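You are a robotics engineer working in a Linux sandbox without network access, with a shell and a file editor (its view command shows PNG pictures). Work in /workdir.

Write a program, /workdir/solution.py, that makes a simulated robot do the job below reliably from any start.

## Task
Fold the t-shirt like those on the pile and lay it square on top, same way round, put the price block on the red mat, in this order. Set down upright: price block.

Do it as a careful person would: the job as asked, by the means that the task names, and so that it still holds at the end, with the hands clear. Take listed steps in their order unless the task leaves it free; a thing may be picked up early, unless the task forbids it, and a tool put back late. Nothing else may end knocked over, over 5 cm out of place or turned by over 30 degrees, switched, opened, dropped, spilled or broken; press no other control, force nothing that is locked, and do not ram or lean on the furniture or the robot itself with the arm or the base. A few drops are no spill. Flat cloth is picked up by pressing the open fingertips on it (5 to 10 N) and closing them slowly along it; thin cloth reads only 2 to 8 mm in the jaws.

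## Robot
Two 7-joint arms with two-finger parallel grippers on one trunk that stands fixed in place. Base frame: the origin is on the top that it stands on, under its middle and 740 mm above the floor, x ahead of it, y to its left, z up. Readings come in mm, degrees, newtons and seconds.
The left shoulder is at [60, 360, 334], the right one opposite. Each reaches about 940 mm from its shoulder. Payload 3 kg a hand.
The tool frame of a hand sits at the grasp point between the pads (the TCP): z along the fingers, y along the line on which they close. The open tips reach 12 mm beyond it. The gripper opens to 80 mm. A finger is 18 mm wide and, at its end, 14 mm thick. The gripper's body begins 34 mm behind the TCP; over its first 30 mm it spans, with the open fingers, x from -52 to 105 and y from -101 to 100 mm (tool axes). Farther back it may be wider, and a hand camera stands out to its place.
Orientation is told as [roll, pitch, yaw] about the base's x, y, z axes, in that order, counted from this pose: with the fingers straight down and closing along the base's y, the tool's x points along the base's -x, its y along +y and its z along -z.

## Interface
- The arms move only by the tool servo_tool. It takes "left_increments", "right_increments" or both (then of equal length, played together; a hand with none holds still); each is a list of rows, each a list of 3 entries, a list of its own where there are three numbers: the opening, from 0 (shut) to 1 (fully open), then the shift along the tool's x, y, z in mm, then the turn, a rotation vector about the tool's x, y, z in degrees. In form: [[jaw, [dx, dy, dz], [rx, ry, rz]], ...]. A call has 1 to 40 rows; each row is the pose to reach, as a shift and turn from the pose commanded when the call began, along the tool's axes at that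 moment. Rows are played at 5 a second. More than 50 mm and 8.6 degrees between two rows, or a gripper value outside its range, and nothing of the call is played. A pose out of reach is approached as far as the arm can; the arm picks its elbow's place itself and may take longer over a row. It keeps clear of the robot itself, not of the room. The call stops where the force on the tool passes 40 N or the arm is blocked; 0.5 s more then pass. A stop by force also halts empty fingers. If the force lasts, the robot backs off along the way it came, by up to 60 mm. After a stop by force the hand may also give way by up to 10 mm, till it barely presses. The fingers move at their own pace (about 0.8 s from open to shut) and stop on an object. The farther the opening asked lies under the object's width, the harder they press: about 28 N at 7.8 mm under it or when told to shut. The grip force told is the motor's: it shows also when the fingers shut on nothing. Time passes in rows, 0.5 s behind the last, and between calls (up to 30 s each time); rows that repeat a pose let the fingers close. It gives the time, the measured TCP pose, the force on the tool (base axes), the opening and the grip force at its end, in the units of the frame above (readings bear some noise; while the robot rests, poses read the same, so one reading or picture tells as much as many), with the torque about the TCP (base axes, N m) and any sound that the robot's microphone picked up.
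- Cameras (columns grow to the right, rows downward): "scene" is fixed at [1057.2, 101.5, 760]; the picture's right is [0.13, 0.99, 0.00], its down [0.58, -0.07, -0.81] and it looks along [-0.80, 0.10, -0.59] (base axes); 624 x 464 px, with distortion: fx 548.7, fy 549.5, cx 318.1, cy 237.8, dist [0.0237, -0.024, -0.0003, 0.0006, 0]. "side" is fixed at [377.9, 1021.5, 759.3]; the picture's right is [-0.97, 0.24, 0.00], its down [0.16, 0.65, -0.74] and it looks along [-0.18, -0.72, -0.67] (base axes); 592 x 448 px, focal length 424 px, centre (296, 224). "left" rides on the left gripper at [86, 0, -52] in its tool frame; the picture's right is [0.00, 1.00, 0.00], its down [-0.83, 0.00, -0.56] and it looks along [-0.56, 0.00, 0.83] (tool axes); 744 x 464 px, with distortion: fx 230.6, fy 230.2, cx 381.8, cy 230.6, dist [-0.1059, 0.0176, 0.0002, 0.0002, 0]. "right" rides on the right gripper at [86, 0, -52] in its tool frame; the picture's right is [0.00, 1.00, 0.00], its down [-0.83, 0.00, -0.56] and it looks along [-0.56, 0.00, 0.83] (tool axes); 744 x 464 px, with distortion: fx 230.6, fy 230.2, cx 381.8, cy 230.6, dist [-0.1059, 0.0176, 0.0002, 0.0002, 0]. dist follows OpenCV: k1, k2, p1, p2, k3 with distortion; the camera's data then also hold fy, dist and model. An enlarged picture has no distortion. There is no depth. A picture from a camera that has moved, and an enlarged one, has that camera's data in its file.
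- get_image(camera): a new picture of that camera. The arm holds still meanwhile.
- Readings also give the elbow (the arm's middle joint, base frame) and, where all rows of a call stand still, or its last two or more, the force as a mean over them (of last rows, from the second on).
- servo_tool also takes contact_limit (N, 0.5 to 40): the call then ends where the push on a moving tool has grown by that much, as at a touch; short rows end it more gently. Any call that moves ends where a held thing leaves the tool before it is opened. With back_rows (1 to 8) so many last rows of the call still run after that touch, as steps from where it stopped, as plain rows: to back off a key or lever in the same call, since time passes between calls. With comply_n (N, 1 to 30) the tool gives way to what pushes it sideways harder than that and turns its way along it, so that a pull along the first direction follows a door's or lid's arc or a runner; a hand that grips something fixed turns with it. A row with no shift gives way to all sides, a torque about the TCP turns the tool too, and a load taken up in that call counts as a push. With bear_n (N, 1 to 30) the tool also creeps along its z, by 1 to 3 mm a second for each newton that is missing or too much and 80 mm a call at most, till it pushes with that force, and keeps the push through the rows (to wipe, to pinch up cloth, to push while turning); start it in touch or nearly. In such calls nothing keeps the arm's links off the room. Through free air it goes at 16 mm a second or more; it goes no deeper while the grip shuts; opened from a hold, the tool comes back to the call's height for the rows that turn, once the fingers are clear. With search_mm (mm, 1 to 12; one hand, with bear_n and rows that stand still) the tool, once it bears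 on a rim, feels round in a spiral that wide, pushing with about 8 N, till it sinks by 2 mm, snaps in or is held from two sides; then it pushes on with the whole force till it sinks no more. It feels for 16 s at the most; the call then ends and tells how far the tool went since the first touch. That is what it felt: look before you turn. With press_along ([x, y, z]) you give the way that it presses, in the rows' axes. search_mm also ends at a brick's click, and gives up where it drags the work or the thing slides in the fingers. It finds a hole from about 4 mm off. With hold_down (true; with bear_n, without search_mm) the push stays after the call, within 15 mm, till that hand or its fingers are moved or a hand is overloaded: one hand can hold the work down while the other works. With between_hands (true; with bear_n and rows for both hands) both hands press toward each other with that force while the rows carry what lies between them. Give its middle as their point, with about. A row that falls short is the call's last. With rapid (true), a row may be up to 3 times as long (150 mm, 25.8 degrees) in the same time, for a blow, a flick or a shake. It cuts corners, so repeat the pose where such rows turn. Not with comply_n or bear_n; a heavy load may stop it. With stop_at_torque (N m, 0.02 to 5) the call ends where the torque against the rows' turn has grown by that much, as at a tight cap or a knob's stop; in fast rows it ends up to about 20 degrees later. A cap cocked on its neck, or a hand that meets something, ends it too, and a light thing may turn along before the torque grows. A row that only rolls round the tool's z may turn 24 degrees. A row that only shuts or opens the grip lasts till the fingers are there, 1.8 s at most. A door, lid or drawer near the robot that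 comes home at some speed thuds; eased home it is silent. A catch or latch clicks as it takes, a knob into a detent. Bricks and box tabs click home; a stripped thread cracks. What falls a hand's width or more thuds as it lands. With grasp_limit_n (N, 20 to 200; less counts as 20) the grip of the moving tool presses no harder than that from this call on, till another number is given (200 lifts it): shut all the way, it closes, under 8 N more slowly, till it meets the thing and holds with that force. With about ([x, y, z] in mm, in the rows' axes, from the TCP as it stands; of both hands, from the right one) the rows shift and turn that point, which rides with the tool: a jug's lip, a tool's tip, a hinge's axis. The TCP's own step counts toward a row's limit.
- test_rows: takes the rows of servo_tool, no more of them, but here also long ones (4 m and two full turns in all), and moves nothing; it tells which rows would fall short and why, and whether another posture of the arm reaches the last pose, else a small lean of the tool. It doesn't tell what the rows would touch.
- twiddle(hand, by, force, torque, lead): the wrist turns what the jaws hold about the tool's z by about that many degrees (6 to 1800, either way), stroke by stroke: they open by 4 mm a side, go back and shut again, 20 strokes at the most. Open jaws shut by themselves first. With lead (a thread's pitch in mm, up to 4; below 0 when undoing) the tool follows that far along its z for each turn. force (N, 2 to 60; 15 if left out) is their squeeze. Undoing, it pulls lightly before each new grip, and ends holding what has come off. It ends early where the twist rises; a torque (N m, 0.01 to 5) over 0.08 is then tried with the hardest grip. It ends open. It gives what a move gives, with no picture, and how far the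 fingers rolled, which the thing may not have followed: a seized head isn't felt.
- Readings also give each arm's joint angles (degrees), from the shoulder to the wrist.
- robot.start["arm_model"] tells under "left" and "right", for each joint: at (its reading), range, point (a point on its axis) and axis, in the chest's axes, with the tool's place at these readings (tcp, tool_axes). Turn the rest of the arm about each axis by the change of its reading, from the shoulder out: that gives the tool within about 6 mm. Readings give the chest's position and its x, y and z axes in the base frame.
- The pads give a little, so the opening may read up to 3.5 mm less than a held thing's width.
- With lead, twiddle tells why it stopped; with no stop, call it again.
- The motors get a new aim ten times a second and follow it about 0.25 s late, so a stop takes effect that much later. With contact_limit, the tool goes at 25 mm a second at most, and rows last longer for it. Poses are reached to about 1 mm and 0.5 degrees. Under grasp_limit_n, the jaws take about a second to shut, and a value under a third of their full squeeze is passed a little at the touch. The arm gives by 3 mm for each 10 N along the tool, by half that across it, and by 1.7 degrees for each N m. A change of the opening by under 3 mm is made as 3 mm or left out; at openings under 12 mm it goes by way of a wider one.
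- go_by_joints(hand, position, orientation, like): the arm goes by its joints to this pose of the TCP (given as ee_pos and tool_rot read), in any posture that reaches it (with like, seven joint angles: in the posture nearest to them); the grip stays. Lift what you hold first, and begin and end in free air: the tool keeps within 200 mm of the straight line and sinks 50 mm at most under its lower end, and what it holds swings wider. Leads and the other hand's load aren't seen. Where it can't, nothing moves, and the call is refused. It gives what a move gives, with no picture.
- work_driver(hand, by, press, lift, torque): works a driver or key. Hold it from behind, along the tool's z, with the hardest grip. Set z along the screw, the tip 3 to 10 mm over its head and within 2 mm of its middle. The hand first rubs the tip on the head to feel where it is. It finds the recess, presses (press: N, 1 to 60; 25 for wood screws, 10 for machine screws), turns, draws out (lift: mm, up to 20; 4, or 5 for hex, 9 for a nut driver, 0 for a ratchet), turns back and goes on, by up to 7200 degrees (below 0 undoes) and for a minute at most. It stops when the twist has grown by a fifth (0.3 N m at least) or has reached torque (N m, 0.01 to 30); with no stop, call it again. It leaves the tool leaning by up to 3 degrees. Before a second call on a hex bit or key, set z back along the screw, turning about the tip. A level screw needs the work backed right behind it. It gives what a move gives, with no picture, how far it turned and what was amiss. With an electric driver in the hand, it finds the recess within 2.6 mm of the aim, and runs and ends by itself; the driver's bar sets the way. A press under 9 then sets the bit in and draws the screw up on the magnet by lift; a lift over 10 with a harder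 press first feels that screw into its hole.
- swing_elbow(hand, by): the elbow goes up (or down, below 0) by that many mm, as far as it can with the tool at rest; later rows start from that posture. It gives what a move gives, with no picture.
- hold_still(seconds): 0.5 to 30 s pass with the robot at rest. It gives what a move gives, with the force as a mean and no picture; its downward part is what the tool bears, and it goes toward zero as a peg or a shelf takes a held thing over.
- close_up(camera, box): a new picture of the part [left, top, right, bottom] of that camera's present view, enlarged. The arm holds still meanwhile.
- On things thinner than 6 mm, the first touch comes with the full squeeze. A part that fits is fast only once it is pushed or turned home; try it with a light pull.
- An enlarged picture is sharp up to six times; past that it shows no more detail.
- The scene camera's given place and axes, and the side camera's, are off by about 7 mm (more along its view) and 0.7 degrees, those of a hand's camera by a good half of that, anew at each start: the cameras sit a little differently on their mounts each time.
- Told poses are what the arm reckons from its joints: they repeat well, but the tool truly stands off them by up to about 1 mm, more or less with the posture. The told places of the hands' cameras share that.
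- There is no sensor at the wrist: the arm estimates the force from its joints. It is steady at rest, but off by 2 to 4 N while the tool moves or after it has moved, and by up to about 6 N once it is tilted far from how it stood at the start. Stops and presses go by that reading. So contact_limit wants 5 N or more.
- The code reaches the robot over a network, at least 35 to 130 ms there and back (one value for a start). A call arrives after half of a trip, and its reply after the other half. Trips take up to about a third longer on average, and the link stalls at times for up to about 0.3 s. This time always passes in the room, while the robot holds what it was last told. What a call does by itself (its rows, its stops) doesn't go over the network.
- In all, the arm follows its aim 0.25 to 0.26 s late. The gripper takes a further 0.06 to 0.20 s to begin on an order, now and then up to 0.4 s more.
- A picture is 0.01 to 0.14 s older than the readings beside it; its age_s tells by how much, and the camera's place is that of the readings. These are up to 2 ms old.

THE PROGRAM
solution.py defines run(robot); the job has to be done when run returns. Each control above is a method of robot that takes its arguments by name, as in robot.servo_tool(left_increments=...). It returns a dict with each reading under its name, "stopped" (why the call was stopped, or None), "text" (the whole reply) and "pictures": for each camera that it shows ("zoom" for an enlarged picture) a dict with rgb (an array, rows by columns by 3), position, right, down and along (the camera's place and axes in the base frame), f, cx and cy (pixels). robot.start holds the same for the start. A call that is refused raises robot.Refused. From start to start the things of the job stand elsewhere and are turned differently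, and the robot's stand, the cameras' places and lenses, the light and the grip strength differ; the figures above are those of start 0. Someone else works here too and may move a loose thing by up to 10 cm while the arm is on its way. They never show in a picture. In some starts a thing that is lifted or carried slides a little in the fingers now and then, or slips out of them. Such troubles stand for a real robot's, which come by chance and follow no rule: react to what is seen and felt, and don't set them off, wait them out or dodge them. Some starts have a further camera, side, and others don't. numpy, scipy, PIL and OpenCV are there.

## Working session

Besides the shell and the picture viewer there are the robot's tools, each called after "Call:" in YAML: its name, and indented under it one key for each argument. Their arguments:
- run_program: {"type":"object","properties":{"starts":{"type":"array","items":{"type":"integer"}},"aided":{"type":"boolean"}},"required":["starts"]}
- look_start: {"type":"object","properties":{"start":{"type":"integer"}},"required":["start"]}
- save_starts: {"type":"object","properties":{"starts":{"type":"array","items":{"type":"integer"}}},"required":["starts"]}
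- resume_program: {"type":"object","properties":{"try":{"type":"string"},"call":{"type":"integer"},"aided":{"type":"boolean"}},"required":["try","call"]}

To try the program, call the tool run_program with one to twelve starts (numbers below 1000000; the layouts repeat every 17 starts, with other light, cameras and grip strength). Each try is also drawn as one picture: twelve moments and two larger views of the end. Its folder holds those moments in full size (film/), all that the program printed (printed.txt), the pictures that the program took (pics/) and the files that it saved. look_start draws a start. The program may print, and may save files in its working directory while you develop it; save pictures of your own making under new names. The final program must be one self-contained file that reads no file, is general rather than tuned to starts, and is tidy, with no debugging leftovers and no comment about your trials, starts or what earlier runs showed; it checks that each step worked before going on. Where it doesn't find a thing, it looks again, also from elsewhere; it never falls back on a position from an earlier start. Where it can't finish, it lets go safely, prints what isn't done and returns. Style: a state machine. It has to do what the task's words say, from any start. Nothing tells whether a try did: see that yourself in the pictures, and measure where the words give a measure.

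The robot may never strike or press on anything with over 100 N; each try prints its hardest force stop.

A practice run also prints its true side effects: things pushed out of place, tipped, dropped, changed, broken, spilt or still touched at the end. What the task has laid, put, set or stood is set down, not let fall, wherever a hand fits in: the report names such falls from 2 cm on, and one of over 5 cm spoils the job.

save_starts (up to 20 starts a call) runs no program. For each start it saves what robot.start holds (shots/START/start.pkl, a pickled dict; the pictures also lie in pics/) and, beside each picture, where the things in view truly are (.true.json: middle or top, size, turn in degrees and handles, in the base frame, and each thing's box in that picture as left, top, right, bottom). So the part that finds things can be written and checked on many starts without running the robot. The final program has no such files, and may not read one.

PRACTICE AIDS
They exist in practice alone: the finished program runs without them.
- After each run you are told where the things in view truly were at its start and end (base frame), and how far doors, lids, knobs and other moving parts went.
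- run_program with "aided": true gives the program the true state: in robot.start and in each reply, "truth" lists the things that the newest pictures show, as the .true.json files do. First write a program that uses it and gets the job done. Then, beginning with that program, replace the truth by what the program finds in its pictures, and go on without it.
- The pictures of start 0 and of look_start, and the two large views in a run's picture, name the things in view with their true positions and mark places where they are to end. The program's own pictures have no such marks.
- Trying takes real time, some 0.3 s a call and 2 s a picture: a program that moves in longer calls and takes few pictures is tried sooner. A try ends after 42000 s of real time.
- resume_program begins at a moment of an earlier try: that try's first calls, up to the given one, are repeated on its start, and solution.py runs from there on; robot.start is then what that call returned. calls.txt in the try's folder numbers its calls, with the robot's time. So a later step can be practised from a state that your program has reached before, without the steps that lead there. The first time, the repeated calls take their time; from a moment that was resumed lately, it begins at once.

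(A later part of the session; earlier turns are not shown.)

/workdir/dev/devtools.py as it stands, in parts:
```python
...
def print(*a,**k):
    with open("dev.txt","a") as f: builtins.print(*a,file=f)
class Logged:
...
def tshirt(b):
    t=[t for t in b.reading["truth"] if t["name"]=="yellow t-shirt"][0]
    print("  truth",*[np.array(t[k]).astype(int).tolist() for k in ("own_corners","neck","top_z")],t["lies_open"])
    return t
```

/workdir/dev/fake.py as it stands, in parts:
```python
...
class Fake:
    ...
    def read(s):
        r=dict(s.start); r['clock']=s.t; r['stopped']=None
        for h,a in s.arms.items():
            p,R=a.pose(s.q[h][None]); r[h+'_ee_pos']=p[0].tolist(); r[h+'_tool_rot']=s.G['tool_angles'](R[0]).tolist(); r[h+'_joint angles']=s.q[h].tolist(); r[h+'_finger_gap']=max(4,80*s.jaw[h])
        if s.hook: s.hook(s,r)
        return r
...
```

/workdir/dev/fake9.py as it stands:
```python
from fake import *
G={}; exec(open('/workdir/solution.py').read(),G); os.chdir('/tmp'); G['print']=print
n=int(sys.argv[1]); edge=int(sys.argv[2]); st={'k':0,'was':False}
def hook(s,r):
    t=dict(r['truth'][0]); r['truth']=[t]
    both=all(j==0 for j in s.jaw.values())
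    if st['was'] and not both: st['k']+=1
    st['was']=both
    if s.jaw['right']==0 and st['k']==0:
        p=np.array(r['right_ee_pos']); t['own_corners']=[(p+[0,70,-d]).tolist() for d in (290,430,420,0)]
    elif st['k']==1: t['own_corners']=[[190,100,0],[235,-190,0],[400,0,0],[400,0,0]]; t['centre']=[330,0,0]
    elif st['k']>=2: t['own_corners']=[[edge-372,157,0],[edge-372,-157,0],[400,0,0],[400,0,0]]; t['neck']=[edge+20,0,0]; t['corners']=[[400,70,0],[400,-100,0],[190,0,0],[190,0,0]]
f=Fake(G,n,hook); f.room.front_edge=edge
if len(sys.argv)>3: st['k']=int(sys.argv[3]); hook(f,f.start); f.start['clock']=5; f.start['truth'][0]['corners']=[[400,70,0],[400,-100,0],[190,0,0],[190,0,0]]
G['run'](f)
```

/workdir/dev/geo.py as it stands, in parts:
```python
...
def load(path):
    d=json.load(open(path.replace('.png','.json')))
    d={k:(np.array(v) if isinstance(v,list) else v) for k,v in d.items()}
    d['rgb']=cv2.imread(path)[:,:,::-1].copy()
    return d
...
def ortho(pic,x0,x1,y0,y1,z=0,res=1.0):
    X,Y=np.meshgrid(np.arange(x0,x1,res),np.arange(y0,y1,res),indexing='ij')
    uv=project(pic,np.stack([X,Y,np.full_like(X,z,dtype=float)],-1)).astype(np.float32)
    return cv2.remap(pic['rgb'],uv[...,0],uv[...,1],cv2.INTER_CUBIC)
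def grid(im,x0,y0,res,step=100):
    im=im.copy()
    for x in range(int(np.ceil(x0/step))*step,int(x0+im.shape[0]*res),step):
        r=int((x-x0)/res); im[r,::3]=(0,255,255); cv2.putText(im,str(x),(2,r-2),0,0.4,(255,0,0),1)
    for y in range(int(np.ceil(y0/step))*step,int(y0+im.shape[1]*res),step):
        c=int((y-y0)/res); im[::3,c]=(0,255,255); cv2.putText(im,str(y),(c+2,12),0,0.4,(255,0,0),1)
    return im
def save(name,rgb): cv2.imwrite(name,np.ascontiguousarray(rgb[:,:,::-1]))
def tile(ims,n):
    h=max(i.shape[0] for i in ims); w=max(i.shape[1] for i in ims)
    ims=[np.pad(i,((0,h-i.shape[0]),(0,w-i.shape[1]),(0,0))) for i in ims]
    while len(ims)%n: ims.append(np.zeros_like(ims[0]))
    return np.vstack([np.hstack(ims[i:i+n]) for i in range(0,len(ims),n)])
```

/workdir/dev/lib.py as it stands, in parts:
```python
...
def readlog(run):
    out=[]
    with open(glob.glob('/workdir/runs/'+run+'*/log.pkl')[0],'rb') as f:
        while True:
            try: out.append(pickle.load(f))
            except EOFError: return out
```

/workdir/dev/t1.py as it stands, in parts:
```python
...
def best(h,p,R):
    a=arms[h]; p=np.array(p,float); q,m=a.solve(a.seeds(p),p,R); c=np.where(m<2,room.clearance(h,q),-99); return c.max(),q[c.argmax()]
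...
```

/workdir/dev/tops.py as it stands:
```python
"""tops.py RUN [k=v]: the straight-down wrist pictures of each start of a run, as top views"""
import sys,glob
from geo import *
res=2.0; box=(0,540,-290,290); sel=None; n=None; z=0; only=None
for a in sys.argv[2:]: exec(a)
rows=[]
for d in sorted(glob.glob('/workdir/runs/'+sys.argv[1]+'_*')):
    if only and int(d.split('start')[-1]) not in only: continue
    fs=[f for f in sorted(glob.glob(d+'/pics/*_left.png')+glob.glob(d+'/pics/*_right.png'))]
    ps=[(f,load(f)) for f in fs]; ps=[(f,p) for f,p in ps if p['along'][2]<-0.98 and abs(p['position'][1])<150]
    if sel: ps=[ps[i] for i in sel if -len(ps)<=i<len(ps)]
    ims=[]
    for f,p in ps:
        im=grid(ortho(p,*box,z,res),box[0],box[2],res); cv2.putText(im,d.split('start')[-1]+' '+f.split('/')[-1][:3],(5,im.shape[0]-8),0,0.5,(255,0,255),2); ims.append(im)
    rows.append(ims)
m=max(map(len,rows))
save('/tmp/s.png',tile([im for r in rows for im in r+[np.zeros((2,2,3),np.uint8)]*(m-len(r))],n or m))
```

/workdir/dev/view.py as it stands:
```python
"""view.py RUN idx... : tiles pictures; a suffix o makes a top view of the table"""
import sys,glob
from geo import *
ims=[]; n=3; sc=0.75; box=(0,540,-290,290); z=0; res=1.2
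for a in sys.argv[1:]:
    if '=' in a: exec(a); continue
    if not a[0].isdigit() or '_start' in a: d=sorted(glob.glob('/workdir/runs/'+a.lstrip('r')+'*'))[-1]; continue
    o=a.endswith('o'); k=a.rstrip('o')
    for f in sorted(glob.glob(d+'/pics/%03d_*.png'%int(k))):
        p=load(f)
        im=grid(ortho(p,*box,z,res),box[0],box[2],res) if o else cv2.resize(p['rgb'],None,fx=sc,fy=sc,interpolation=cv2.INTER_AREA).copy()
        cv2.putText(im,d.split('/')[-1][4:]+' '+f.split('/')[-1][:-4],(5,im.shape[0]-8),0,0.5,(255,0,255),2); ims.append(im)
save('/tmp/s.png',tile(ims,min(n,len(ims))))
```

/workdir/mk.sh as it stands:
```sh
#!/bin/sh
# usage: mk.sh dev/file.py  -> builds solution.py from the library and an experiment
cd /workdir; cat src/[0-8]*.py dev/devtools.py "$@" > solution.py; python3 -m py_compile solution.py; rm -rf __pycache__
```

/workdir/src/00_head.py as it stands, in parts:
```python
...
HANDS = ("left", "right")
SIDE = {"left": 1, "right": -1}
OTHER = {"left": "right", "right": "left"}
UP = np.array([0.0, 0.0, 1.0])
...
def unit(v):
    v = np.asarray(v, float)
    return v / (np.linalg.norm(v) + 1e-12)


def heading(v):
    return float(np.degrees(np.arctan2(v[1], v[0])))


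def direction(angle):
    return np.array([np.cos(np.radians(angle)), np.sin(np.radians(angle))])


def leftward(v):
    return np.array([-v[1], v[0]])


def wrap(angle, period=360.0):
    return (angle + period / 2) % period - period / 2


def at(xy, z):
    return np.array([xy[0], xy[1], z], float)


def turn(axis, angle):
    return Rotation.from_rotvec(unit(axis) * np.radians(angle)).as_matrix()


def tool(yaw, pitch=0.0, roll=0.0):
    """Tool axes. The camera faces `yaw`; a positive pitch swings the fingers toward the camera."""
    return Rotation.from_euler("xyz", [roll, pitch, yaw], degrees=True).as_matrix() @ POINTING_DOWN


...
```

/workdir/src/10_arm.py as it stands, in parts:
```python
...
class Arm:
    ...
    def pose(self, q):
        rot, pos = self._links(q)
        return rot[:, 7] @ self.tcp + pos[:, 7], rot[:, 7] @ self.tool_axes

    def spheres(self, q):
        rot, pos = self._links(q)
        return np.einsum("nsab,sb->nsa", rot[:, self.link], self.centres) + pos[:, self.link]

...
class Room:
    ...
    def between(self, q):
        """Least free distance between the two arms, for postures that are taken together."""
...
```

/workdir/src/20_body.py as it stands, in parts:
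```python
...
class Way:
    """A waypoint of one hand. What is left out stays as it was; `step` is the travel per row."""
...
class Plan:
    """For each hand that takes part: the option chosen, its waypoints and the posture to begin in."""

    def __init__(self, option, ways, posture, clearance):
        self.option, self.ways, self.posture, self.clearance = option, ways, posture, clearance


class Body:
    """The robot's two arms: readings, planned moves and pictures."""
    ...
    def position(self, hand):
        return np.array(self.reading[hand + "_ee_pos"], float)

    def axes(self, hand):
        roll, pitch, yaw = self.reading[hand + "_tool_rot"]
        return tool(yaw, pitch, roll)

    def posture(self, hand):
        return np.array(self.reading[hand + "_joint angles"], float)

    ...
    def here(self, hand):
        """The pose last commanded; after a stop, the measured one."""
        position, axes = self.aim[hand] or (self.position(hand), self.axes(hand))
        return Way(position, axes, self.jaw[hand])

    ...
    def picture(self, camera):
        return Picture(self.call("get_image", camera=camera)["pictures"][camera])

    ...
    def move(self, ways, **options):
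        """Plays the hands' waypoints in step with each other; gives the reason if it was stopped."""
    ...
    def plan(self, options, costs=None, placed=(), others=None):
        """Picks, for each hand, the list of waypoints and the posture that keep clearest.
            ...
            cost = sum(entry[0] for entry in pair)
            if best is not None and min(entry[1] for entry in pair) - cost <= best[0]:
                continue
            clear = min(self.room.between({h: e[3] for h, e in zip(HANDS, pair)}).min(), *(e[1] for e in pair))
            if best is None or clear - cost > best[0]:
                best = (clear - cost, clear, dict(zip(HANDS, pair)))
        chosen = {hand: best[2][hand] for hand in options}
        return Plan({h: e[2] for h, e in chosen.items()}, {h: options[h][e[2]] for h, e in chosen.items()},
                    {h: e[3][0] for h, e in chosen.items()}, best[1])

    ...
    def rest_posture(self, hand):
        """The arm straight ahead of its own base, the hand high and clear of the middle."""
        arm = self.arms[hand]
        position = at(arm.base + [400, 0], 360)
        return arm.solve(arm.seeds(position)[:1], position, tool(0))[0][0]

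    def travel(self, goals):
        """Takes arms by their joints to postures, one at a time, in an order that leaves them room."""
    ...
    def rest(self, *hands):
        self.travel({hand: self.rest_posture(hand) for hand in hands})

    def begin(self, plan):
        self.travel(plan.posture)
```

View /workdir/start0/pics/000_scene.png

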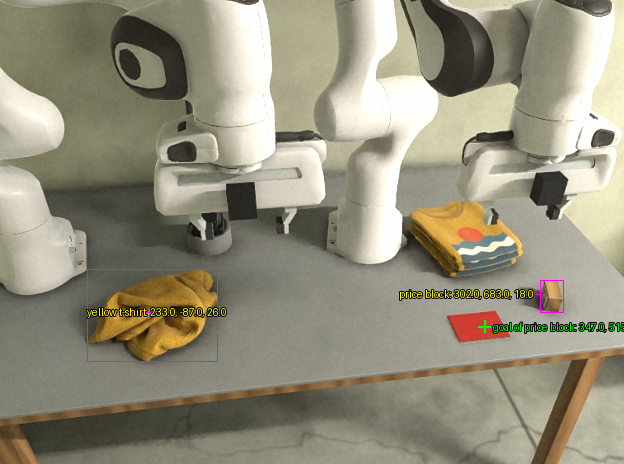

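View /workdir/start0/pics/000_side.png

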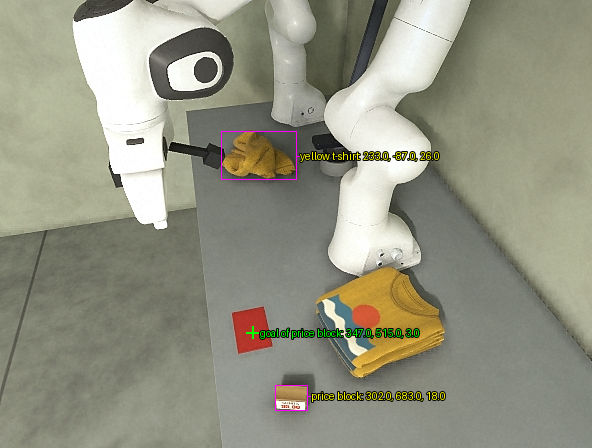

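```bash
cd /workdir/dev; ls ../runs/009_start8 ../runs/009_start8/pics ../runs/010_start8/pics; cat e7.py e8.py e9.py; cat ../runs/009_start8/calls.txt | tail -30; python3 tops.py 009 res=1.3 n=4
```

```text
../runs/009_start8:
calls.txt
film
film.png
log.pkl
pics
printed.txt
solution.py

../runs/009_start8/pics:
065_left.json
065_left.png
074_scene.json
074_scene.png
076_scene.json
076_scene.png
082_left.json
082_left.png
091_scene.json
091_scene.png
093_scene.json
093_scene.png
099_left.json
099_left.png

../runs/010_start8/pics:
102_left.json
102_left.png
110_left.json
110_left.png
111_scene.json
111_scene.png
114_scene.json
114_scene.png
116_scene.json
116_scene.png
120_left.json
120_left.png
def side(b,s,mid,pts):
    own="left" if s>0 else "right"
    g={OTHER[own]:(np.array(pts[0]),90),own:(np.array(pts[1]),90)}
    line=mid+s*90
    paths={}
    for h,(xy,_) in g.items():
        r=abs(xy[1]-line)
        paths[h]=[([xy[0],line+s*r*np.cos(a),18+0.85*r*np.sin(a)+(8 if k==5 else 0)],0,20) for k,a in enumerate(np.radians([30,60,90,120,150,180]))]
    handle(b,g,paths,jaw=0.4,pics=(3,),pitches=(0,15),ends=(0,15))
def run(robot):
    robot=Logged(robot); b=Body(robot)
    side(b,1,-9,[(215,150),(455,130)])
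    topview(b)
    side(b,-1,-14,[(225,-183),(455,-145)])
    topview(b)
def run(robot):
    robot=Logged(robot); b=Body(robot)
    b.rest("left")
    halffold(b,488,-17,72,115,drag=70,over=25)
    t=topview(b)
    c=np.array(t["corners"]); fold=np.array([np.sort(c[:,0])[-2:].mean(),t["centre"][1]]); print(c,fold)
    transfer(b,fold,{"centre":[212,546],"yaw":87})
def run(robot):
    robot=Logged(robot); b=Body(robot)
    if robot.start["clock"]>1:
        b.room.front_edge=488; b.rest("left")
        halffold(b,488,-17,74,115,drag=40,over=45,tilt=66,zg=8)
        t=topview(b)
        c=np.array(t["corners"]); fold=np.array([np.sort(c[:,0])[-2:].mean(),t["centre"][1]]); print(c,fold)
        return
    robot.quiet=True
    key=int(round(tshirt(b)["centre"][0]*1000+tshirt(b)["centre"][1]))
    edge,off,low={232913:(430,24,True),216910:(480,24,True),183939:(430,12,True),247948:(480,12,False),241034:(430,24,False),146008:(430,12,False)}.get(key,(430,24,True)); print("variant",edge,off,low)
    b.room.front_edge=edge
    t=spread(b,edge)
    t=hemlay(b,t,edge,off,low)
    m,v=sidefold(b,1,t)
    fold_side(b,1,m,v); fold_side(b,-1,m,v)
    topview(b)
48 88.1 s servo_tool
49 88.2 s get_image
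50 91.0 s go_by_joints
51 93.8 s go_by_joints
52 95.3 s servo_tool
53 97.2 s servo_tool
54 103.8 s servo_tool
55 105.6 s servo_tool
56 105.7 s get_image
57 107.5 s servo_tool
58 107.6 s get_image
59 109.8 s servo_tool
60 112.5 s go_by_joints
61 114.9 s go_by_joints
62 116.1 s servo_tool
63 116.2 s get_image
64 118.8 s go_by_joints
65 120.9 s go_by_joints
66 122.4 s servo_tool
67 124.2 s servo_tool
68 130.6 s servo_tool
69 132.6 s servo_tool
70 132.7 s get_image
71 134.7 s servo_tool
72 134.7 s get_image
73 136.9 s servo_tool
74 139.2 s go_by_joints
75 141.7 s go_by_joints
76 143.1 s servo_tool
77 143.3 s get_image
```

View /tmp/s.png

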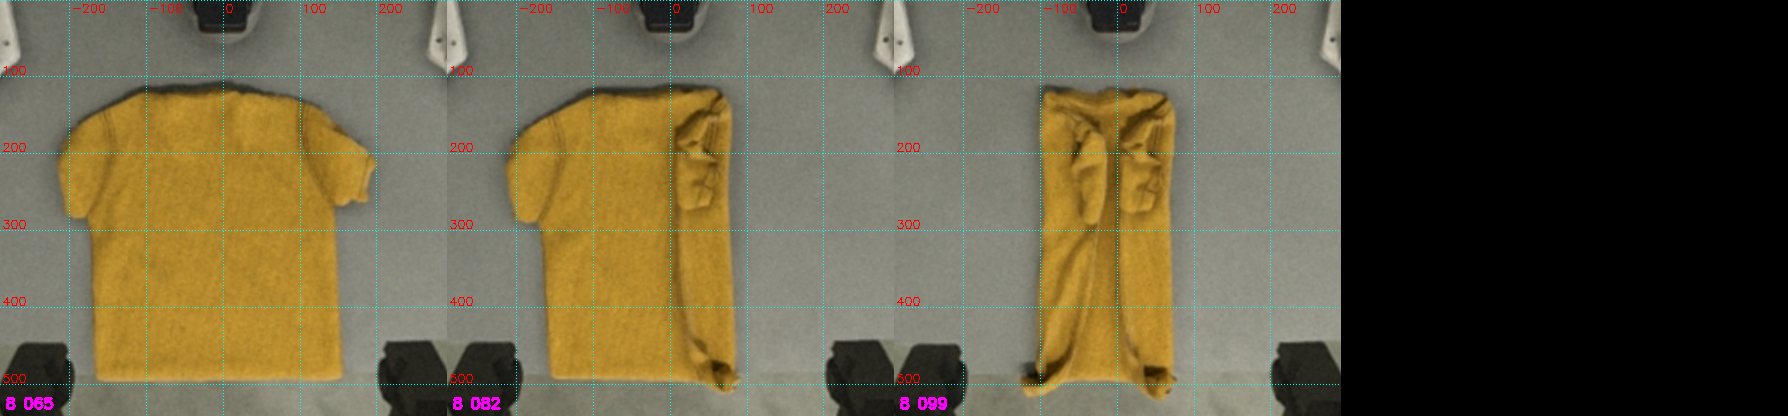

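```bash
cd /workdir/dev; python3 view.py r010 111 114 116 120o n=4 sc=0.7 res=1.6; python3 - <<'E'
from lib import *
L=readlog('010')
for n,kw,r in L[-1:]:
    for t in r['truth']: print(t)
import json
for t in json.load(open('/workdir/shots/0/pics/000_scene.true.json'))['things']: print(t)
E
```

```text
{'name': 'yellow t-shirt', 'centre': [267.0, -33.0, 18.0], 'corners': [[399.0, -98.0, 2.0], [354.0, 43.0, 21.0], [151.0, 57.0, 17.0], [143.0, -98.0, 23.0]], 'top_z': 63.0, 'own_corners': [[399.0, -98.0, 2.0], [169.0, -107.0, 36.0], [250.0, -40.0, 16.0], [244.0, 20.0, 10.0]], 'lies_open': 0.28, 'neck': [137.0, -35.0, 4.0]}
{'name': 'price block', 'centre': [396.0, 600.0, 18.0], 'size': [56.0, 28.0, 36.0], 'yaw': 73.0, 'tilt': 0, 'foot_top_z': [0.0, 36.0]}
{'name': 'red mat', 'top': [397.0, 465.0, 3.0], 'size': [100.0, 70.0], 'yaw': 90.0}
{'name': 'yellow t-shirt', 'centre': [233.0, -87.0, 26.0], 'corners': [[348.0, -112.0, 5.0], [289.0, -3.0, 31.0], [126.0, -5.0, 7.0], [210.0, -199.0, 8.0]], 'top_z': 73.0, 'own_corners': [[215.0, -82.0, 1.0], [254.0, -136.0, 1.0], [279.0, -170.0, 5.0], [161.0, -20.0, 1.0]], 'lies_open': 0.24, 'neck': [244.0, -201.0, 1.0], 'box': [87, 269, 217, 361]}
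{'name': 'price block', 'centre': [302.0, 683.0, 18.0], 'size': [56.0, 28.0, 36.0], 'yaw': -17.0, 'tilt': 0, 'foot_top_z': [0.0, 36.0], 'box': [540, 280, 563, 312]}
{'name': 'red mat', 'top': [347.0, 515.0, 3.0], 'size': [100.0, 70.0], 'yaw': 90.0}
```

View /tmp/s.png

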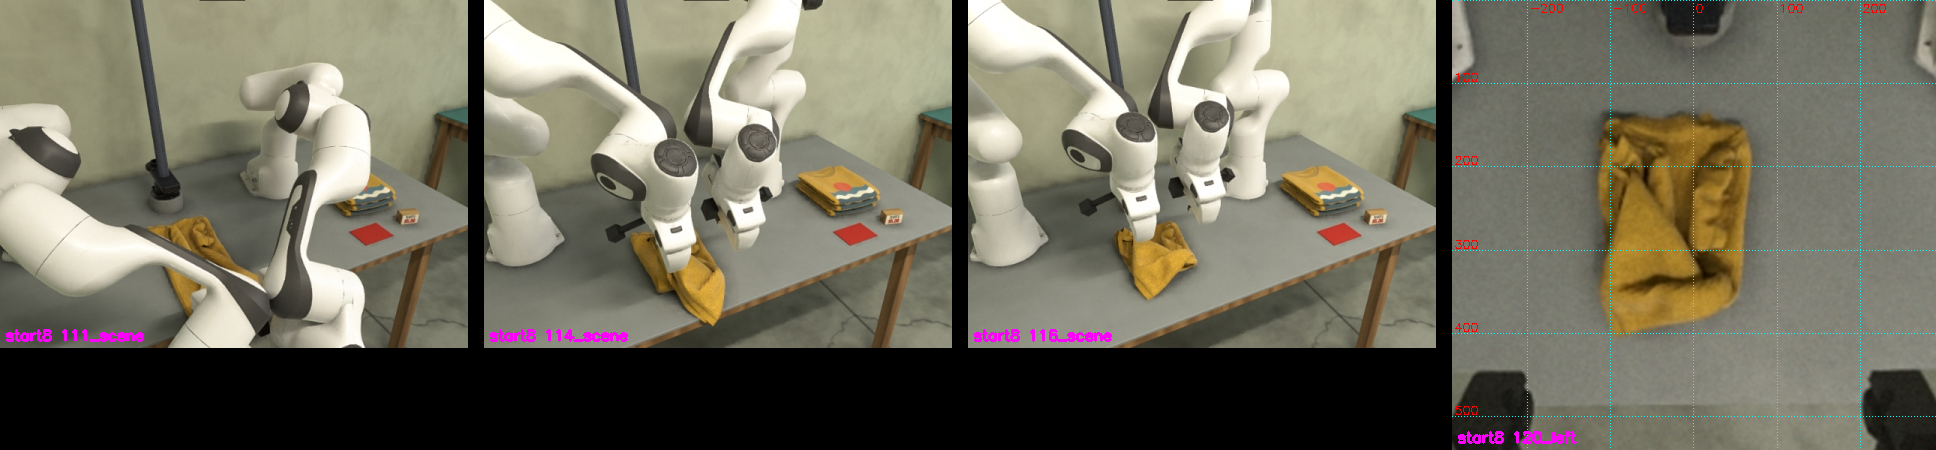

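```bash
cd /workdir; python3 - <<'E'
s=open('src/20_body.py').read()
s=s.replace('''    """For each hand that takes part: the option chosen, its waypoints and the posture to begin in."""

    def __init__(self, option, ways, posture, clearance):
        self.option, self.ways, self.posture, self.clearance = option, ways, posture, clearance
''','''    """For each hand that takes part: the option chosen, its waypoints and the postures along them."""

    def __init__(self, option, ways, postures, clearance):
        self.option, self.ways, self.postures, self.clearance = option, ways, postures, clearance
''')
s=s.replace("{h: e[3][0] for h, e in chosen.items()}, best[1])","{h: e[3] for h, e in chosen.items()}, best[1])")
s=s.replace("self.travel(plan.posture)","self.travel({hand: postures[0] for hand, postures in plan.postures.items()})")
open('src/20_body.py','w').write(s)
E
cat >> dev/devtools.py <<'E'
def explain(b,name,p):
    room=b.room; out=[]
    for hand,q in p.postures.items():
        arm=room.arms[hand]; centres,radii=arm.spheres(q),arm.radii
        moving,wrist,foot=arm.link>=2,arm.link>=5,arm.link<=1
        c,r=centres[:,moving],radii[moving]; fixed=np.vstack([room.TRUNK,room.things])
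        own=np.linalg.norm(centres[:,wrist,None]-centres[:,None,foot],axis=3)
        d=dict(trunk=(np.linalg.norm(c[:,:,None]-fixed[:,:3],axis=3)-r[:,None]-fixed[:,3]),back=(c[:,:,0]-r)-room.back_wall,side=(c[:,:,1]-r)-room.side_walls[0],
          table=3*(np.hypot(np.maximum(c[:,:-1,0]-room.front_edge,0),np.maximum(c[:,:-1,2],0))-r[:-1]),joint=3*np.minimum(q-arm.low,arm.high-q),own=own-radii[wrist,None]-radii[foot],jerk=36-2*np.abs(np.diff(q,axis=0,prepend=q[:1]))+35)
        tcp=arm.pose(q)[0]
        for k,v in d.items():
            if v.min()<22:
                i=np.unravel_index(v.argmin(),v.shape); out.append("%s.%s%s=%d@%s"%(hand[0],k,i[1]+1 if k in("joint","jerk") else "",v.min(),tcp[i[0]].astype(int).tolist()))
    if len(p.postures)==2:
        v=room.between(p.postures)
        if v.min()<30: out.append("between=%d@%s"%(v.min(),room.arms["left"].pose(p.postures["left"])[0][v.argmin()].astype(int).tolist()))
    print("PLAN",name,round(p.clearance),{h:int(o) for h,o in p.option.items()},*out)
E
cat > dev/y.py <<'E'
def topview(b,hand="left",xy=(270,0),z=440):
    p=b.plan({hand:[[Way(at(np.array(xy)+[42,0],z),tool(0,34),1.0)]]},others={OTHER[hand]:b.rest_posture(OTHER[hand])})
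    b.travel({hand:p.postures[hand][0],OTHER[hand]:b.rest_posture(OTHER[hand])})
    b.picture(hand); return tshirt(b)
def back(s,tilt,yaw=0): return turn(UP,yaw)@turn([0,1,0],tilt)@tool(-90*s)
def lean(tilt): return turn([0,1,0],tilt)
def look(b):
    b.picture("scene"); t=tshirt(b)
    if "side" in b.robot.start["pictures"]: b.picture("side")
    return t
def pileview(b,xy):
    p=b.plan({"left":[[Way(at(np.array(xy)+42*direction(a),400),tool(a,34),1.0)] for a in (0,45,90)]}); b.begin(p); b.picture("left"); tshirt(b)
def spin_to(b,holder,tip,want):
    p=b.position(holder); d=wrap(want-heading(tip-p))
    arm=b.arms[holder]; q=b.posture(holder)[6]; s=np.sign(arm.axes[6]@UP)
    opts=[x for x in (d,d-360,d+360) if arm.low[6]+8<q+s*x<arm.high[6]-8] or [np.clip(q+s*d,arm.low[6]+8,arm.high[6]-8)*s-q*s]
    d=min(opts,key=abs); print("spin",round(d))
    R=b.axes(holder); n=int(abs(d)//20)+1
    b.move({holder:[Way(axes=turn(UP,d*(i+1)/n)@R) for i in range(n)]+[Way(rows=4)]})
def air(b,holder,idx,inward=0,up=12):
    g=OTHER[holder]; s=SIDE[holder]
    b.picture(holder); t=look(b); tip=np.array(t["own_corners"][idx])
    spin_to(b,holder,tip,-90*s)
    p=b.plan({g:[[Way([360,-260*s,260],tool(90*s,-75),1.0)]]}); b.begin(p)
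    b.picture(g); t=look(b); tip=np.array(t["own_corners"][idx])
    a=heading(b.position(holder)-tip)
    a=90*s+np.clip(wrap(a-90*s),-30,30)
    goal=tip+at(direction(a)*inward,up)
    R=tool(a,-80)
    b.move({g:[Way(goal-90*R[:,2],R,0.8),Way(goal,step=25)]}); b.picture(g)
    b.move({g:[Way(jaw=0,rows=3)]})
    return g,a
def spread(b,edge,w=185):
    b.rest(*HANDS); b.picture("scene"); b.picture("right")
    t=topview(b); b.rest("left"); c=np.array(t["own_corners"][3])[:2]; out=unit(c-np.array(t["centre"])[:2]); c=c+8*out
    hang=np.array([360,-90,690.])
    opts=[[Way(at(c,100),tool(heading(out)+d),0.5),Way(at(c,15)),Way(at(c,200)),Way(hang)] for d in (0,180,45,-45,135,-135)]
    p=b.plan({"right":opts},{"right":[0,0,10,10,10,10]}); explain(b,"pick",p); b.begin(p)
    b.move({"right":[Way(at(c,30),jaw=0.5),Way(at(c,14.5),step=8)]})
    b.move({"right":[Way(jaw=0,rows=2)]})
    b.move({"right":p.ways["right"][2:]+[Way(rows=3)]})
    g,a=air(b,"right",2)
    opts={}; costs={}; x0=edge-195
    for h,s in SIDE.items():
        R0=tool(a) if h==g else b.axes(h); opts[h]=[]; costs[h]=[]
        for tw in (0,-35,35,-70,70):
            for tl in (0,20,35):
                R=turn(UP,tw)@R0; T=lean(tl)@R
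                opts[h].append([Way([350,s*w,450],R),Way([x0,s*(w-8),420],T),Way([x0,s*(w-8),350]),Way([x0+90,s*w,265],step=30),Way([x0+200,s*w,170],R,step=30),Way([edge-15,s*w,110],step=30),Way([edge-45,s*(w-15),50],step=30),Way(jaw=0.6,rows=2),Way([edge-35,s*(w-15),170])]); costs[h].append(0.2*abs(tw)+0.1*tl)
    p=b.plan(opts,costs,placed=HANDS); explain(b,"lay",p)
    b.move({h:w_[:1] for h,w_ in p.ways.items()}); look(b)
    b.move({h:w_[1:] for h,w_ in p.ways.items()})
    return topview(b)
def hemlay(b,t,edge,mode,low):
    c=np.array(t["own_corners"])[:2,:2]; c=c[np.argsort(-c[:,1])]
    u=unit(c[0]-c[1]); n=leftward(u)
    if n@(np.array(t["centre"][:2])-c[0])<0: n=-n
    a=wrap(heading(u)-90); opts={}; costs={}; hem=edge-378
    for h,s in SIDE.items():
        k=c[0 if s>0 else 1]; opts[h]=[]; costs[h]=[]
        for t0 in ((10,25) if mode=="along" else (0,10)):
          for tl in (15,25,35):
            if mode=="along":
                g=k-s*22*u+14*n; y=s*128; R=tool(0); G=tool(a,-t0); T=tool(0,-min(tl,25)); zt=22; g2=g-s*4*u; hx=hem+14
                tail=[Way([hx,y,22],T,step=25),Way(jaw=0.35,rows=3),Way([hx+5,y,50]),Way([hx+140,y,110])]
            else:
                g=g2=k-s*22*u+22*n; y=s*134; R=back(s,0); G=back(s,t0,a); T=back(s,tl); zt=22+0.3*t0; hx=hem+26
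                tail=[Way([hx,y,22+0.4*tl],T,step=25),Way(jaw=0.4,rows=3),Way([hx+10,y,62],back(s,40)),Way([hx+140,y,130])]
            ws=[Way(at(g,60),G,0.4),Way(at(g2,zt)),Way([edge-130,(y+g[1])/2,170]),Way([edge-90,y,330],R),Way([edge-40,y,470]),Way([edge+60,y,450])]
            ws+=[Way([edge+60,y,250]),Way([edge+10,y,80]),Way([edge-100,y,45],T,step=35)] if low else [Way([edge+45,y,380]),Way([edge-110,y,320],T),Way([edge-260,y,190],step=35)]
            opts[h].append(ws+tail); costs[h].append(0.2*tl+(t0 if mode!="along" else 0))
    p=b.plan(opts,costs); explain(b,"hem",p); b.begin(p)
    b.move({h:[Way(at(w[0].position,w[1].position[2]+20),jaw=0.4),Way(at(w[0].position,w[1].position[2]),step=20)] for h,w in p.ways.items()})
    b.move({h:[Way(rows=5)] for h in HANDS},bear_n=7)
    b.move({h:[Way(b.position(h)+at(w[1].position-w[0].position,0)*f,jaw=j) for f,j in ((0.5,0.2),(1,0))] for h,w in p.ways.items()},bear_n=7)
    b.move({h:w_[2:6] for h,w_ in p.ways.items()}); look(b)
    b.move({h:w_[6:] for h,w_ in p.ways.items()})
    return topview(b)
def frame_of(t):
    c=np.array(t["own_corners"])[:2,:2]; c=c[np.argsort(-c[:,1])]; neck=np.array(t["neck"][:2]); m=c.mean(0)
    v=leftward(unit(c[1]-c[0])); v=unit(v+unit(neck-m))
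    return m,v
def fold_side(b,s,t,m,v,tilt,half=95,near=50):
    u=leftward(v)*s; own="left" if s>0 else "right"
    tips=np.array(t["own_corners"])[2:,:2]; dt=((tips-m)@u).max()
    pts={OTHER[own]:(near,157-13),own:(305,max(150,min((dt+120)/2,175)))}
    opts={}; costs={}
    for h,(a,d) in pts.items():
        r=d-half+3; opts[h]=[]; costs[h]=[]
        for yaw in (0,180):
            for p1 in (0,-12,12,-22,22):
                def R(l): return turn(at(v,0),-s*l)@tool(heading(v)+yaw,p1)
                t0,t1=((10,-tilt) if tilt else (0,0))
                g=m+a*v+d*u
                ws=[Way(at(g,70),R(t0),0.4),Way(at(g,22+0.3*t0))]
                for i,k in enumerate(np.radians([30,60,90,120,150,180])):
                    ws.append(Way(at(m+a*v+u*(half-3+r*np.cos(k)),18+0.85*r*np.sin(k)+(6+0.3*tilt if i>=4 else 0)),R(t0+(t1-t0)*(i+1)/6),step=20))
                e=ws[-1].position
                ws+=[Way(e+[0,0,0.15*tilt],jaw=0.45,rows=3),Way(e+at(-u*(15 if h!=own else 0),10+0.15*tilt),step=12),Way(e+at(-u*15+v*10,50)),Way(e+at(-u*25+v*90,90))]
                opts[h].append(ws); costs[h].append(0.3*abs(p1))
    p=b.plan(opts,costs); explain(b,"side",p); b.begin(p)
    b.move({h:[Way(w[1].position+[0,0,20],jaw=0.4),Way(w[1].position,step=20)] for h,w in p.ways.items()})
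    b.move({h:[Way(rows=5)] for h in HANDS},bear_n=7)
    b.move({h:[Way(jaw=0.2),Way(jaw=0)] for h in HANDS},bear_n=7)
    b.move({h:w_[2:] for h,w_ in p.ways.items()})
def halffold(b,edge,m,v,w=74,tilt=62,fold=None,over=14,endtilt=0):
    """m: middle of the hem; the shoulders at w from the middle are 405 from it"""
    u=leftward(v); a=heading(v); fold=fold or edge+5; held=22; top=405-held
    def ways(s,et):
        g=m+v*top+s*w*u; y=m[1]+s*w; xf=fold-10; r=207-held
        R=back(s,tilt,a); z=R[:,2]
        out=[Way(at(g,8)-45*z+[0,0,5],R,1.0),Way(at(g,8),step=15)]
        out.append(Way(at(g+[40,0],40),back(s,tilt),step=20))
        for an,tl,k in ((30,55,1.0),(55,45,0.95),(80,32,0.9),(105,20,0.86),(130,10,0.86),(155,et,0.92)):
            out.append(Way([xf+k*r*np.cos(np.radians(an)),y,20+k*r*np.sin(np.radians(an))],back(s,tl),step=30))
        e=xf-r+8
        return out+[Way([e,y,48],step=20),Way(jaw=0.5,rows=3),Way([e-8,y,62],step=10),Way([e-8,y,110]),Way([e+60,y,160])]
    p=b.plan({h:[ways(s,et) for et in (-25,-12,0,12)] for h,s in SIDE.items()},{h:[0,4,8,12] for h in HANDS}); explain(b,"half",p); b.begin(p)
    b.move({h:[Way(jaw=1.0),w_[1]] for h,w_ in p.ways.items()}); b.picture("left"); look(b)
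    b.move({h:[Way(jaw=0,rows=2)] for h in HANDS})
    b.move({h:w_[2:6] for h,w_ in p.ways.items()}); look(b)
    b.move({h:w_[6:] for h,w_ in p.ways.items()})
def transfer(b,fold,pile,L=229,tilt=60,endtilt=40,deep=20):
    a=pile["yaw"]-90; u=direction(a); c=np.array(pile["centre"][:2]); front=c+u*L/2; top=62
    opts=[]
    for s in (1,-1):
        R=back(s,tilt); g=at(fold+[-deep,0],12)
        def P(d,z): return at(front+u*d,top+z)
        opts.append([Way(g-50*R[:,2]+[0,0,5],R,1.0),Way(g,step=15),Way(g+[-10,0,50],back(s,45),step=20),Way(g+[-60,0,150],back(s,15),step=30),Way(at(fold+[-90,30],300),back(s,0),step=30),Way([370,400,345],back(s,0,a),step=35),Way(P(-60,280),step=35),
           Way(P(-215,235),back(s,10,a),step=25),Way(P(-160,195),back(s,20,a),step=20),Way(P(-80,125),back(s,30,a),step=20),Way(P(-deep,30),back(s,endtilt,a),step=20)])
    p=b.plan({"left":opts}); explain(b,"transfer",p); b.begin(p); w=p.ways["left"]
    b.move({"left":[Way(jaw=1.0)]+w[1:2]}); look(b)
    b.move({"left":[Way(jaw=0,rows=2)]})
    b.move({"left":w[2:5]}); look(b)
    b.move({"left":w[5:8]}); look(b)
    b.move({"left":w[8:]}); look(b)
    b.move({"left":[Way(jaw=0.6,rows=3),Way(b.here("left").position+at(u*50,20),step=15),Way(b.here("left").position+at(u*70,150))]})
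    pileview(b,c)
E
cat > dev/e12.py <<'E'
def run(robot):
    robot=Logged(robot); b=Body(robot)
    key=int(round(tshirt(b)["centre"][0]*1000+tshirt(b)["centre"][1]))
    edge,mode,low,tilt={232913:(430,"along",True,0),216910:(480,"along",False,25),183939:(430,"across",True,25),247948:(480,"across",False,0),241034:(430,"along",True,25),146008:(430,"across",True,0)}[key]; print("variant",edge,mode,low,tilt)
    b.room.front_edge=edge
    t=spread(b,edge)
    t=hemlay(b,t,edge,mode,low)
    m,v=frame_of(t)
    fold_side(b,1,t,m,v,tilt); t=topview(b); fold_side(b,-1,t,m,v,tilt)
    topview(b)
    halffold(b,edge,m,v); t=topview(b)
    transfer(b,np.array([edge+5,0.]),{"centre":[150,570],"yaw":90})
E
./mk.sh dev/y.py dev/e12.py; cd dev; for a in "0 430" "11 430" "5 480"; do echo == $a; python3 fake9.py $a | grep -E "PLAN|!!|variant|REF"; done
```

```text
== 0 430
variant 430 along True 0
PLAN pick 31 {'right': 0}
PLAN lay -10 {'left': 11, 'right': 0} l.back=7@[349, 185, 450] l.jerk5=18@[391, 169, 130] r.jerk5=16@[391, -170, 130]
     !! clearance {'left': 6, 'right': 107, 'between': 149}
     !! clearance {'left': 9, 'right': 29, 'between': 143}
PLAN hem -95 {'left': 0, 'right': 4} l.trunk=-10@[66, 128, 21] l.joint7=0@[207, 80, 60] l.own=18@[153, 128, 29] l.jerk7=18@[70, 128, 50] r.trunk=-14@[65, -127, 22] r.joint7=0@[245, -166, 60] r.own=21@[197, -127, 33] r.jerk5=18@[309, -142, 210] between=20@[205, 128, 109]
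     !! clearance {'left': 0, 'between': 162}
     !! clearance {'right': 0, 'between': 35}
     !! clearance {'left': 0, 'right': 0, 'between': 76}
     !! clearance {'left': 0, 'right': 0, 'between': 84}
     !! clearance {'left': 2, 'right': 1, 'between': 77}
     !! miss right 5.394241577277203
     !! clearance {'left': 18, 'right': 0, 'between': 31}
     !! miss left 8.189215375210592
     !! clearance {'left': -10, 'right': -14, 'between': 17}
PLAN side 24 {'right': 8, 'left': 4}
PLAN side 24 {'left': 8, 'right': 4}
PLAN half 24 {'left': 3, 'right': 3} between=23@[273, 73, 135]
PLAN transfer -92 {'left': 0} l.back=0@[360, 261, 328] l.joint1=0@[354, 39, 299] l.jerk3=13@[243, 568, 90]
     !! clearance {'left': 0, 'between': 184}
     !! miss left 15.149391034674341
     !! clearance {'left': 0, 'between': 274}
     !! miss left 15.017538990713598
     !! clearance {'left': 0, 'between': 292}
== 11 430
variant 430 across True 25
PLAN pick -8 {'right': 0} r.trunk=-7@[95, -1, 15]
     !! clearance {'right': -9, 'between': 192}
     !! clearance {'right': -8, 'between': 198}
     !! clearance {'right': -2, 'between': 161}
PLAN lay -10 {'left': 11, 'right': 3} l.back=6@[349, 185, 450] l.jerk5=18@[391, 169, 130] r.jerk5=17@[391, -170, 130]
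     !! clearance {'left': 6, 'right': 105, 'between': 167}
     !! clearance {'left': 9, 'right': 29, 'between': 175}
PLAN hem 4 {'left': 0, 'right': 3} l.joint4=5@[83, 134, 44] r.joint4=5@[83, -134, 44]
     !! clearance {'right': 9, 'between': 126}
     !! clearance {'left': 6, 'right': 6, 'between': 85}
PLAN side 19 {'right': 8, 'left': 4} r.trunk=18@[108, 39, 31]
PLAN side 19 {'left': 8, 'right': 4} l.trunk=18@[108, -39, 31]
PLAN half 24 {'left': 3, 'right': 3} between=23@[273, 73, 135]
PLAN transfer -92 {'left': 0} l.back=0@[360, 261, 328] l.joint1=0@[354, 39, 299] l.jerk3=13@[243, 568, 90]
     !! clearance {'left': 0, 'between': 184}
     !! miss left 15.148457148321887
     !! clearance {'left': 0, 'between': 274}
     !! miss left 14.908127801480484
     !! clearance {'left': 0, 'between': 292}
== 5 480
variant 480 across False 0
PLAN pick 35 {'right': 0}
PLAN lay 0 {'left': 1, 'right': 0} l.back=1@[351, 155, 425]
     !! clearance {'left': 1, 'right': 107, 'between': 184}
     !! clearance {'left': 4, 'right': 47, 'between': 187}
PLAN hem 8 {'left': 2, 'right': 4} l.joint4=14@[215, 81, 60] r.joint4=8@[151, -134, 71]
     !! clearance {'right': 8, 'between': 126}
     !! clearance {'left': 18, 'right': 10, 'between': 126}
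     !! clearance {'left': 20, 'right': 8, 'between': 105}
PLAN side 35 {'right': 5, 'left': 0}
PLAN side 35 {'left': 5, 'right': 0}
PLAN half -48 {'left': 2, 'right': 2} between=0@[490, 74, 8]
     !! clearance {'right': 75, 'between': 6}
     !! clearance {'left': 102, 'right': 102, 'between': -1}
     !! clearance {'left': 114, 'right': 114, 'between': -1}
     !! miss left 34.62690560674808
     !! miss right 34.21754974972566
     !! clearance {'left': 75, 'right': 74, 'between': 1}
PLAN transfer -86 {'left': 0} l.back=-85@[126, 569, 319] l.joint4=3@[104, 570, 256]
     !! clearance {'left': -87, 'between': 256}
     !! clearance {'left': -81, 'between': 401}
```

```bash
cd /workdir/dev; cat t1.py geo.py; ls ../shots; ls ../shots/0 ../shots/0/pics; python3 - <<'E'
import json
d=json.load(open('/workdir/shots/0/pics/000_side.true.json')); print(d.keys()); print({k:v for k,v in d.items() if k!='things'})
E
```

```text
import pickle,time
exec(open('../src/00_head.py').read()+open('../src/10_arm.py').read())
st=pickle.load(open('../shots/0/start.pkl','rb'))
arms={h:Arm(st['arm_model'][h],np.array(st['chest position']),st['chest axes']) for h in HANDS}
room=Room(arms)
np.set_printoptions(precision=0,suppress=True,linewidth=200)
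def best(h,p,R):
    a=arms[h]; p=np.array(p,float); q,m=a.solve(a.seeds(p),p,R); c=np.where(m<2,room.clearance(h,q),-99); return c.max(),q[c.argmax()]
if __name__=='__main__':
    from kin0 import loadlog
    for n,kw,r in loadlog('../runs/006_start0/log.pkl')[10:30]:
        q=np.array([r['left_joint angles']]); print(arms['left'].pose(q)[0],r['left_ee_pos'],room.clearance('left',q))
    t=time.time()
    for tilt in (0,25,40):
        print('tilt',tilt,'rows x, cols y',list(range(-300,801,50)))
        for x in range(0,501,50):
            row=[]
            for y in range(-300,801,50):
                p=np.array([x,y,15.]); b=heading(p[:2]-arms['left'].base)
                row.append(max(best('left',p,tool(b+d,tilt*(1 if d==0 else -1)))[0] for d in (0,180)))
            print(x,' '.join('%4d'%v for v in row))
    print(time.time()-t)
import cv2, numpy as np, json, pickle
def load(path):
    d=json.load(open(path.replace('.png','.json')))
    d={k:(np.array(v) if isinstance(v,list) else v) for k,v in d.items()}
    d['rgb']=cv2.imread(path)[:,:,::-1].copy()
    return d
def project(pic,P):
    d=np.asarray(P,float)-pic['position']
    z=d@pic['along']; ok=z>1; z=np.where(ok,z,1)
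    x=d@pic['right']/z; y=d@pic['down']/z
    r2=x*x+y*y
    if 'dist' in pic and pic['dist'] is not None:
        k1,k2,p1,p2,k3=pic['dist']
        ok&=r2<(8 if pic['f']<300 else 1.0)
        s=1+k1*r2+k2*r2**2+k3*r2**3
        x,y=x*s+2*p1*x*y+p2*(r2+2*x*x), y*s+p1*(r2+2*y*y)+2*p2*x*y
    u=pic['f']*x+pic['cx']; v=pic.get('fy',pic['f'])*y+pic['cy']
    return np.stack([np.where(ok,u,-1e4),np.where(ok,v,-1e4)],-1)
def ortho(pic,x0,x1,y0,y1,z=0,res=1.0):
    X,Y=np.meshgrid(np.arange(x0,x1,res),np.arange(y0,y1,res),indexing='ij')
    uv=project(pic,np.stack([X,Y,np.full_like(X,z,dtype=float)],-1)).astype(np.float32)
    return cv2.remap(pic['rgb'],uv[...,0],uv[...,1],cv2.INTER_CUBIC)
def grid(im,x0,y0,res,step=100):
    im=im.copy()
    for x in range(int(np.ceil(x0/step))*step,int(x0+im.shape[0]*res),step):
        r=int((x-x0)/res); im[r,::3]=(0,255,255); cv2.putText(im,str(x),(2,r-2),0,0.4,(255,0,0),1)
    for y in range(int(np.ceil(y0/step))*step,int(y0+im.shape[1]*res),step):
        c=int((y-y0)/res); im[::3,c]=(0,255,255); cv2.putText(im,str(y),(c+2,12),0,0.4,(255,0,0),1)
    return im
def save(name,rgb): cv2.imwrite(name,np.ascontiguousarray(rgb[:,:,::-1]))
def tile(ims,n):
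    h=max(i.shape[0] for i in ims); w=max(i.shape[1] for i in ims)
    ims=[np.pad(i,((0,h-i.shape[0]),(0,w-i.shape[1]),(0,0))) for i in ims]
    while len(ims)%n: ims.append(np.zeros_like(ims[0]))
    return np.vstack([np.hstack(ims[i:i+n]) for i in range(0,len(ims),n)])
0
1
10
1000
11
12
13
14
15
16
17
18
2
26
3
34
4
43
5
5003
6
7
8
9
999999
../shots/0:
pics
start.pkl

../shots/0/pics:
000_left.json
000_left.png
000_left.true.json
000_right.json
000_right.png
000_right.true.json
000_scene.json
000_scene.png
000_scene.true.json
000_side.json
000_side.png
000_side.true.json
dict_keys(['time_s', 'things'])
{'time_s': 0.0}
```

```bash
cd /workdir/dev; python3 - <<'E'
from geo import *
import os
ims=[]
for n in range(17):
    p=load(f'../shots/{n}/pics/000_scene.png')
    y0=-150 if n==9 else 380
    im=grid(ortho(p,-120,520,y0,y0+440,62,2.0),-120,y0,2.0); cv2.putText(im,str(n),(5,310),0,0.7,(255,0,255),2); ims.append(im)
save('/tmp/s.png',tile(ims,9))
E
```

```text
(no output)
```

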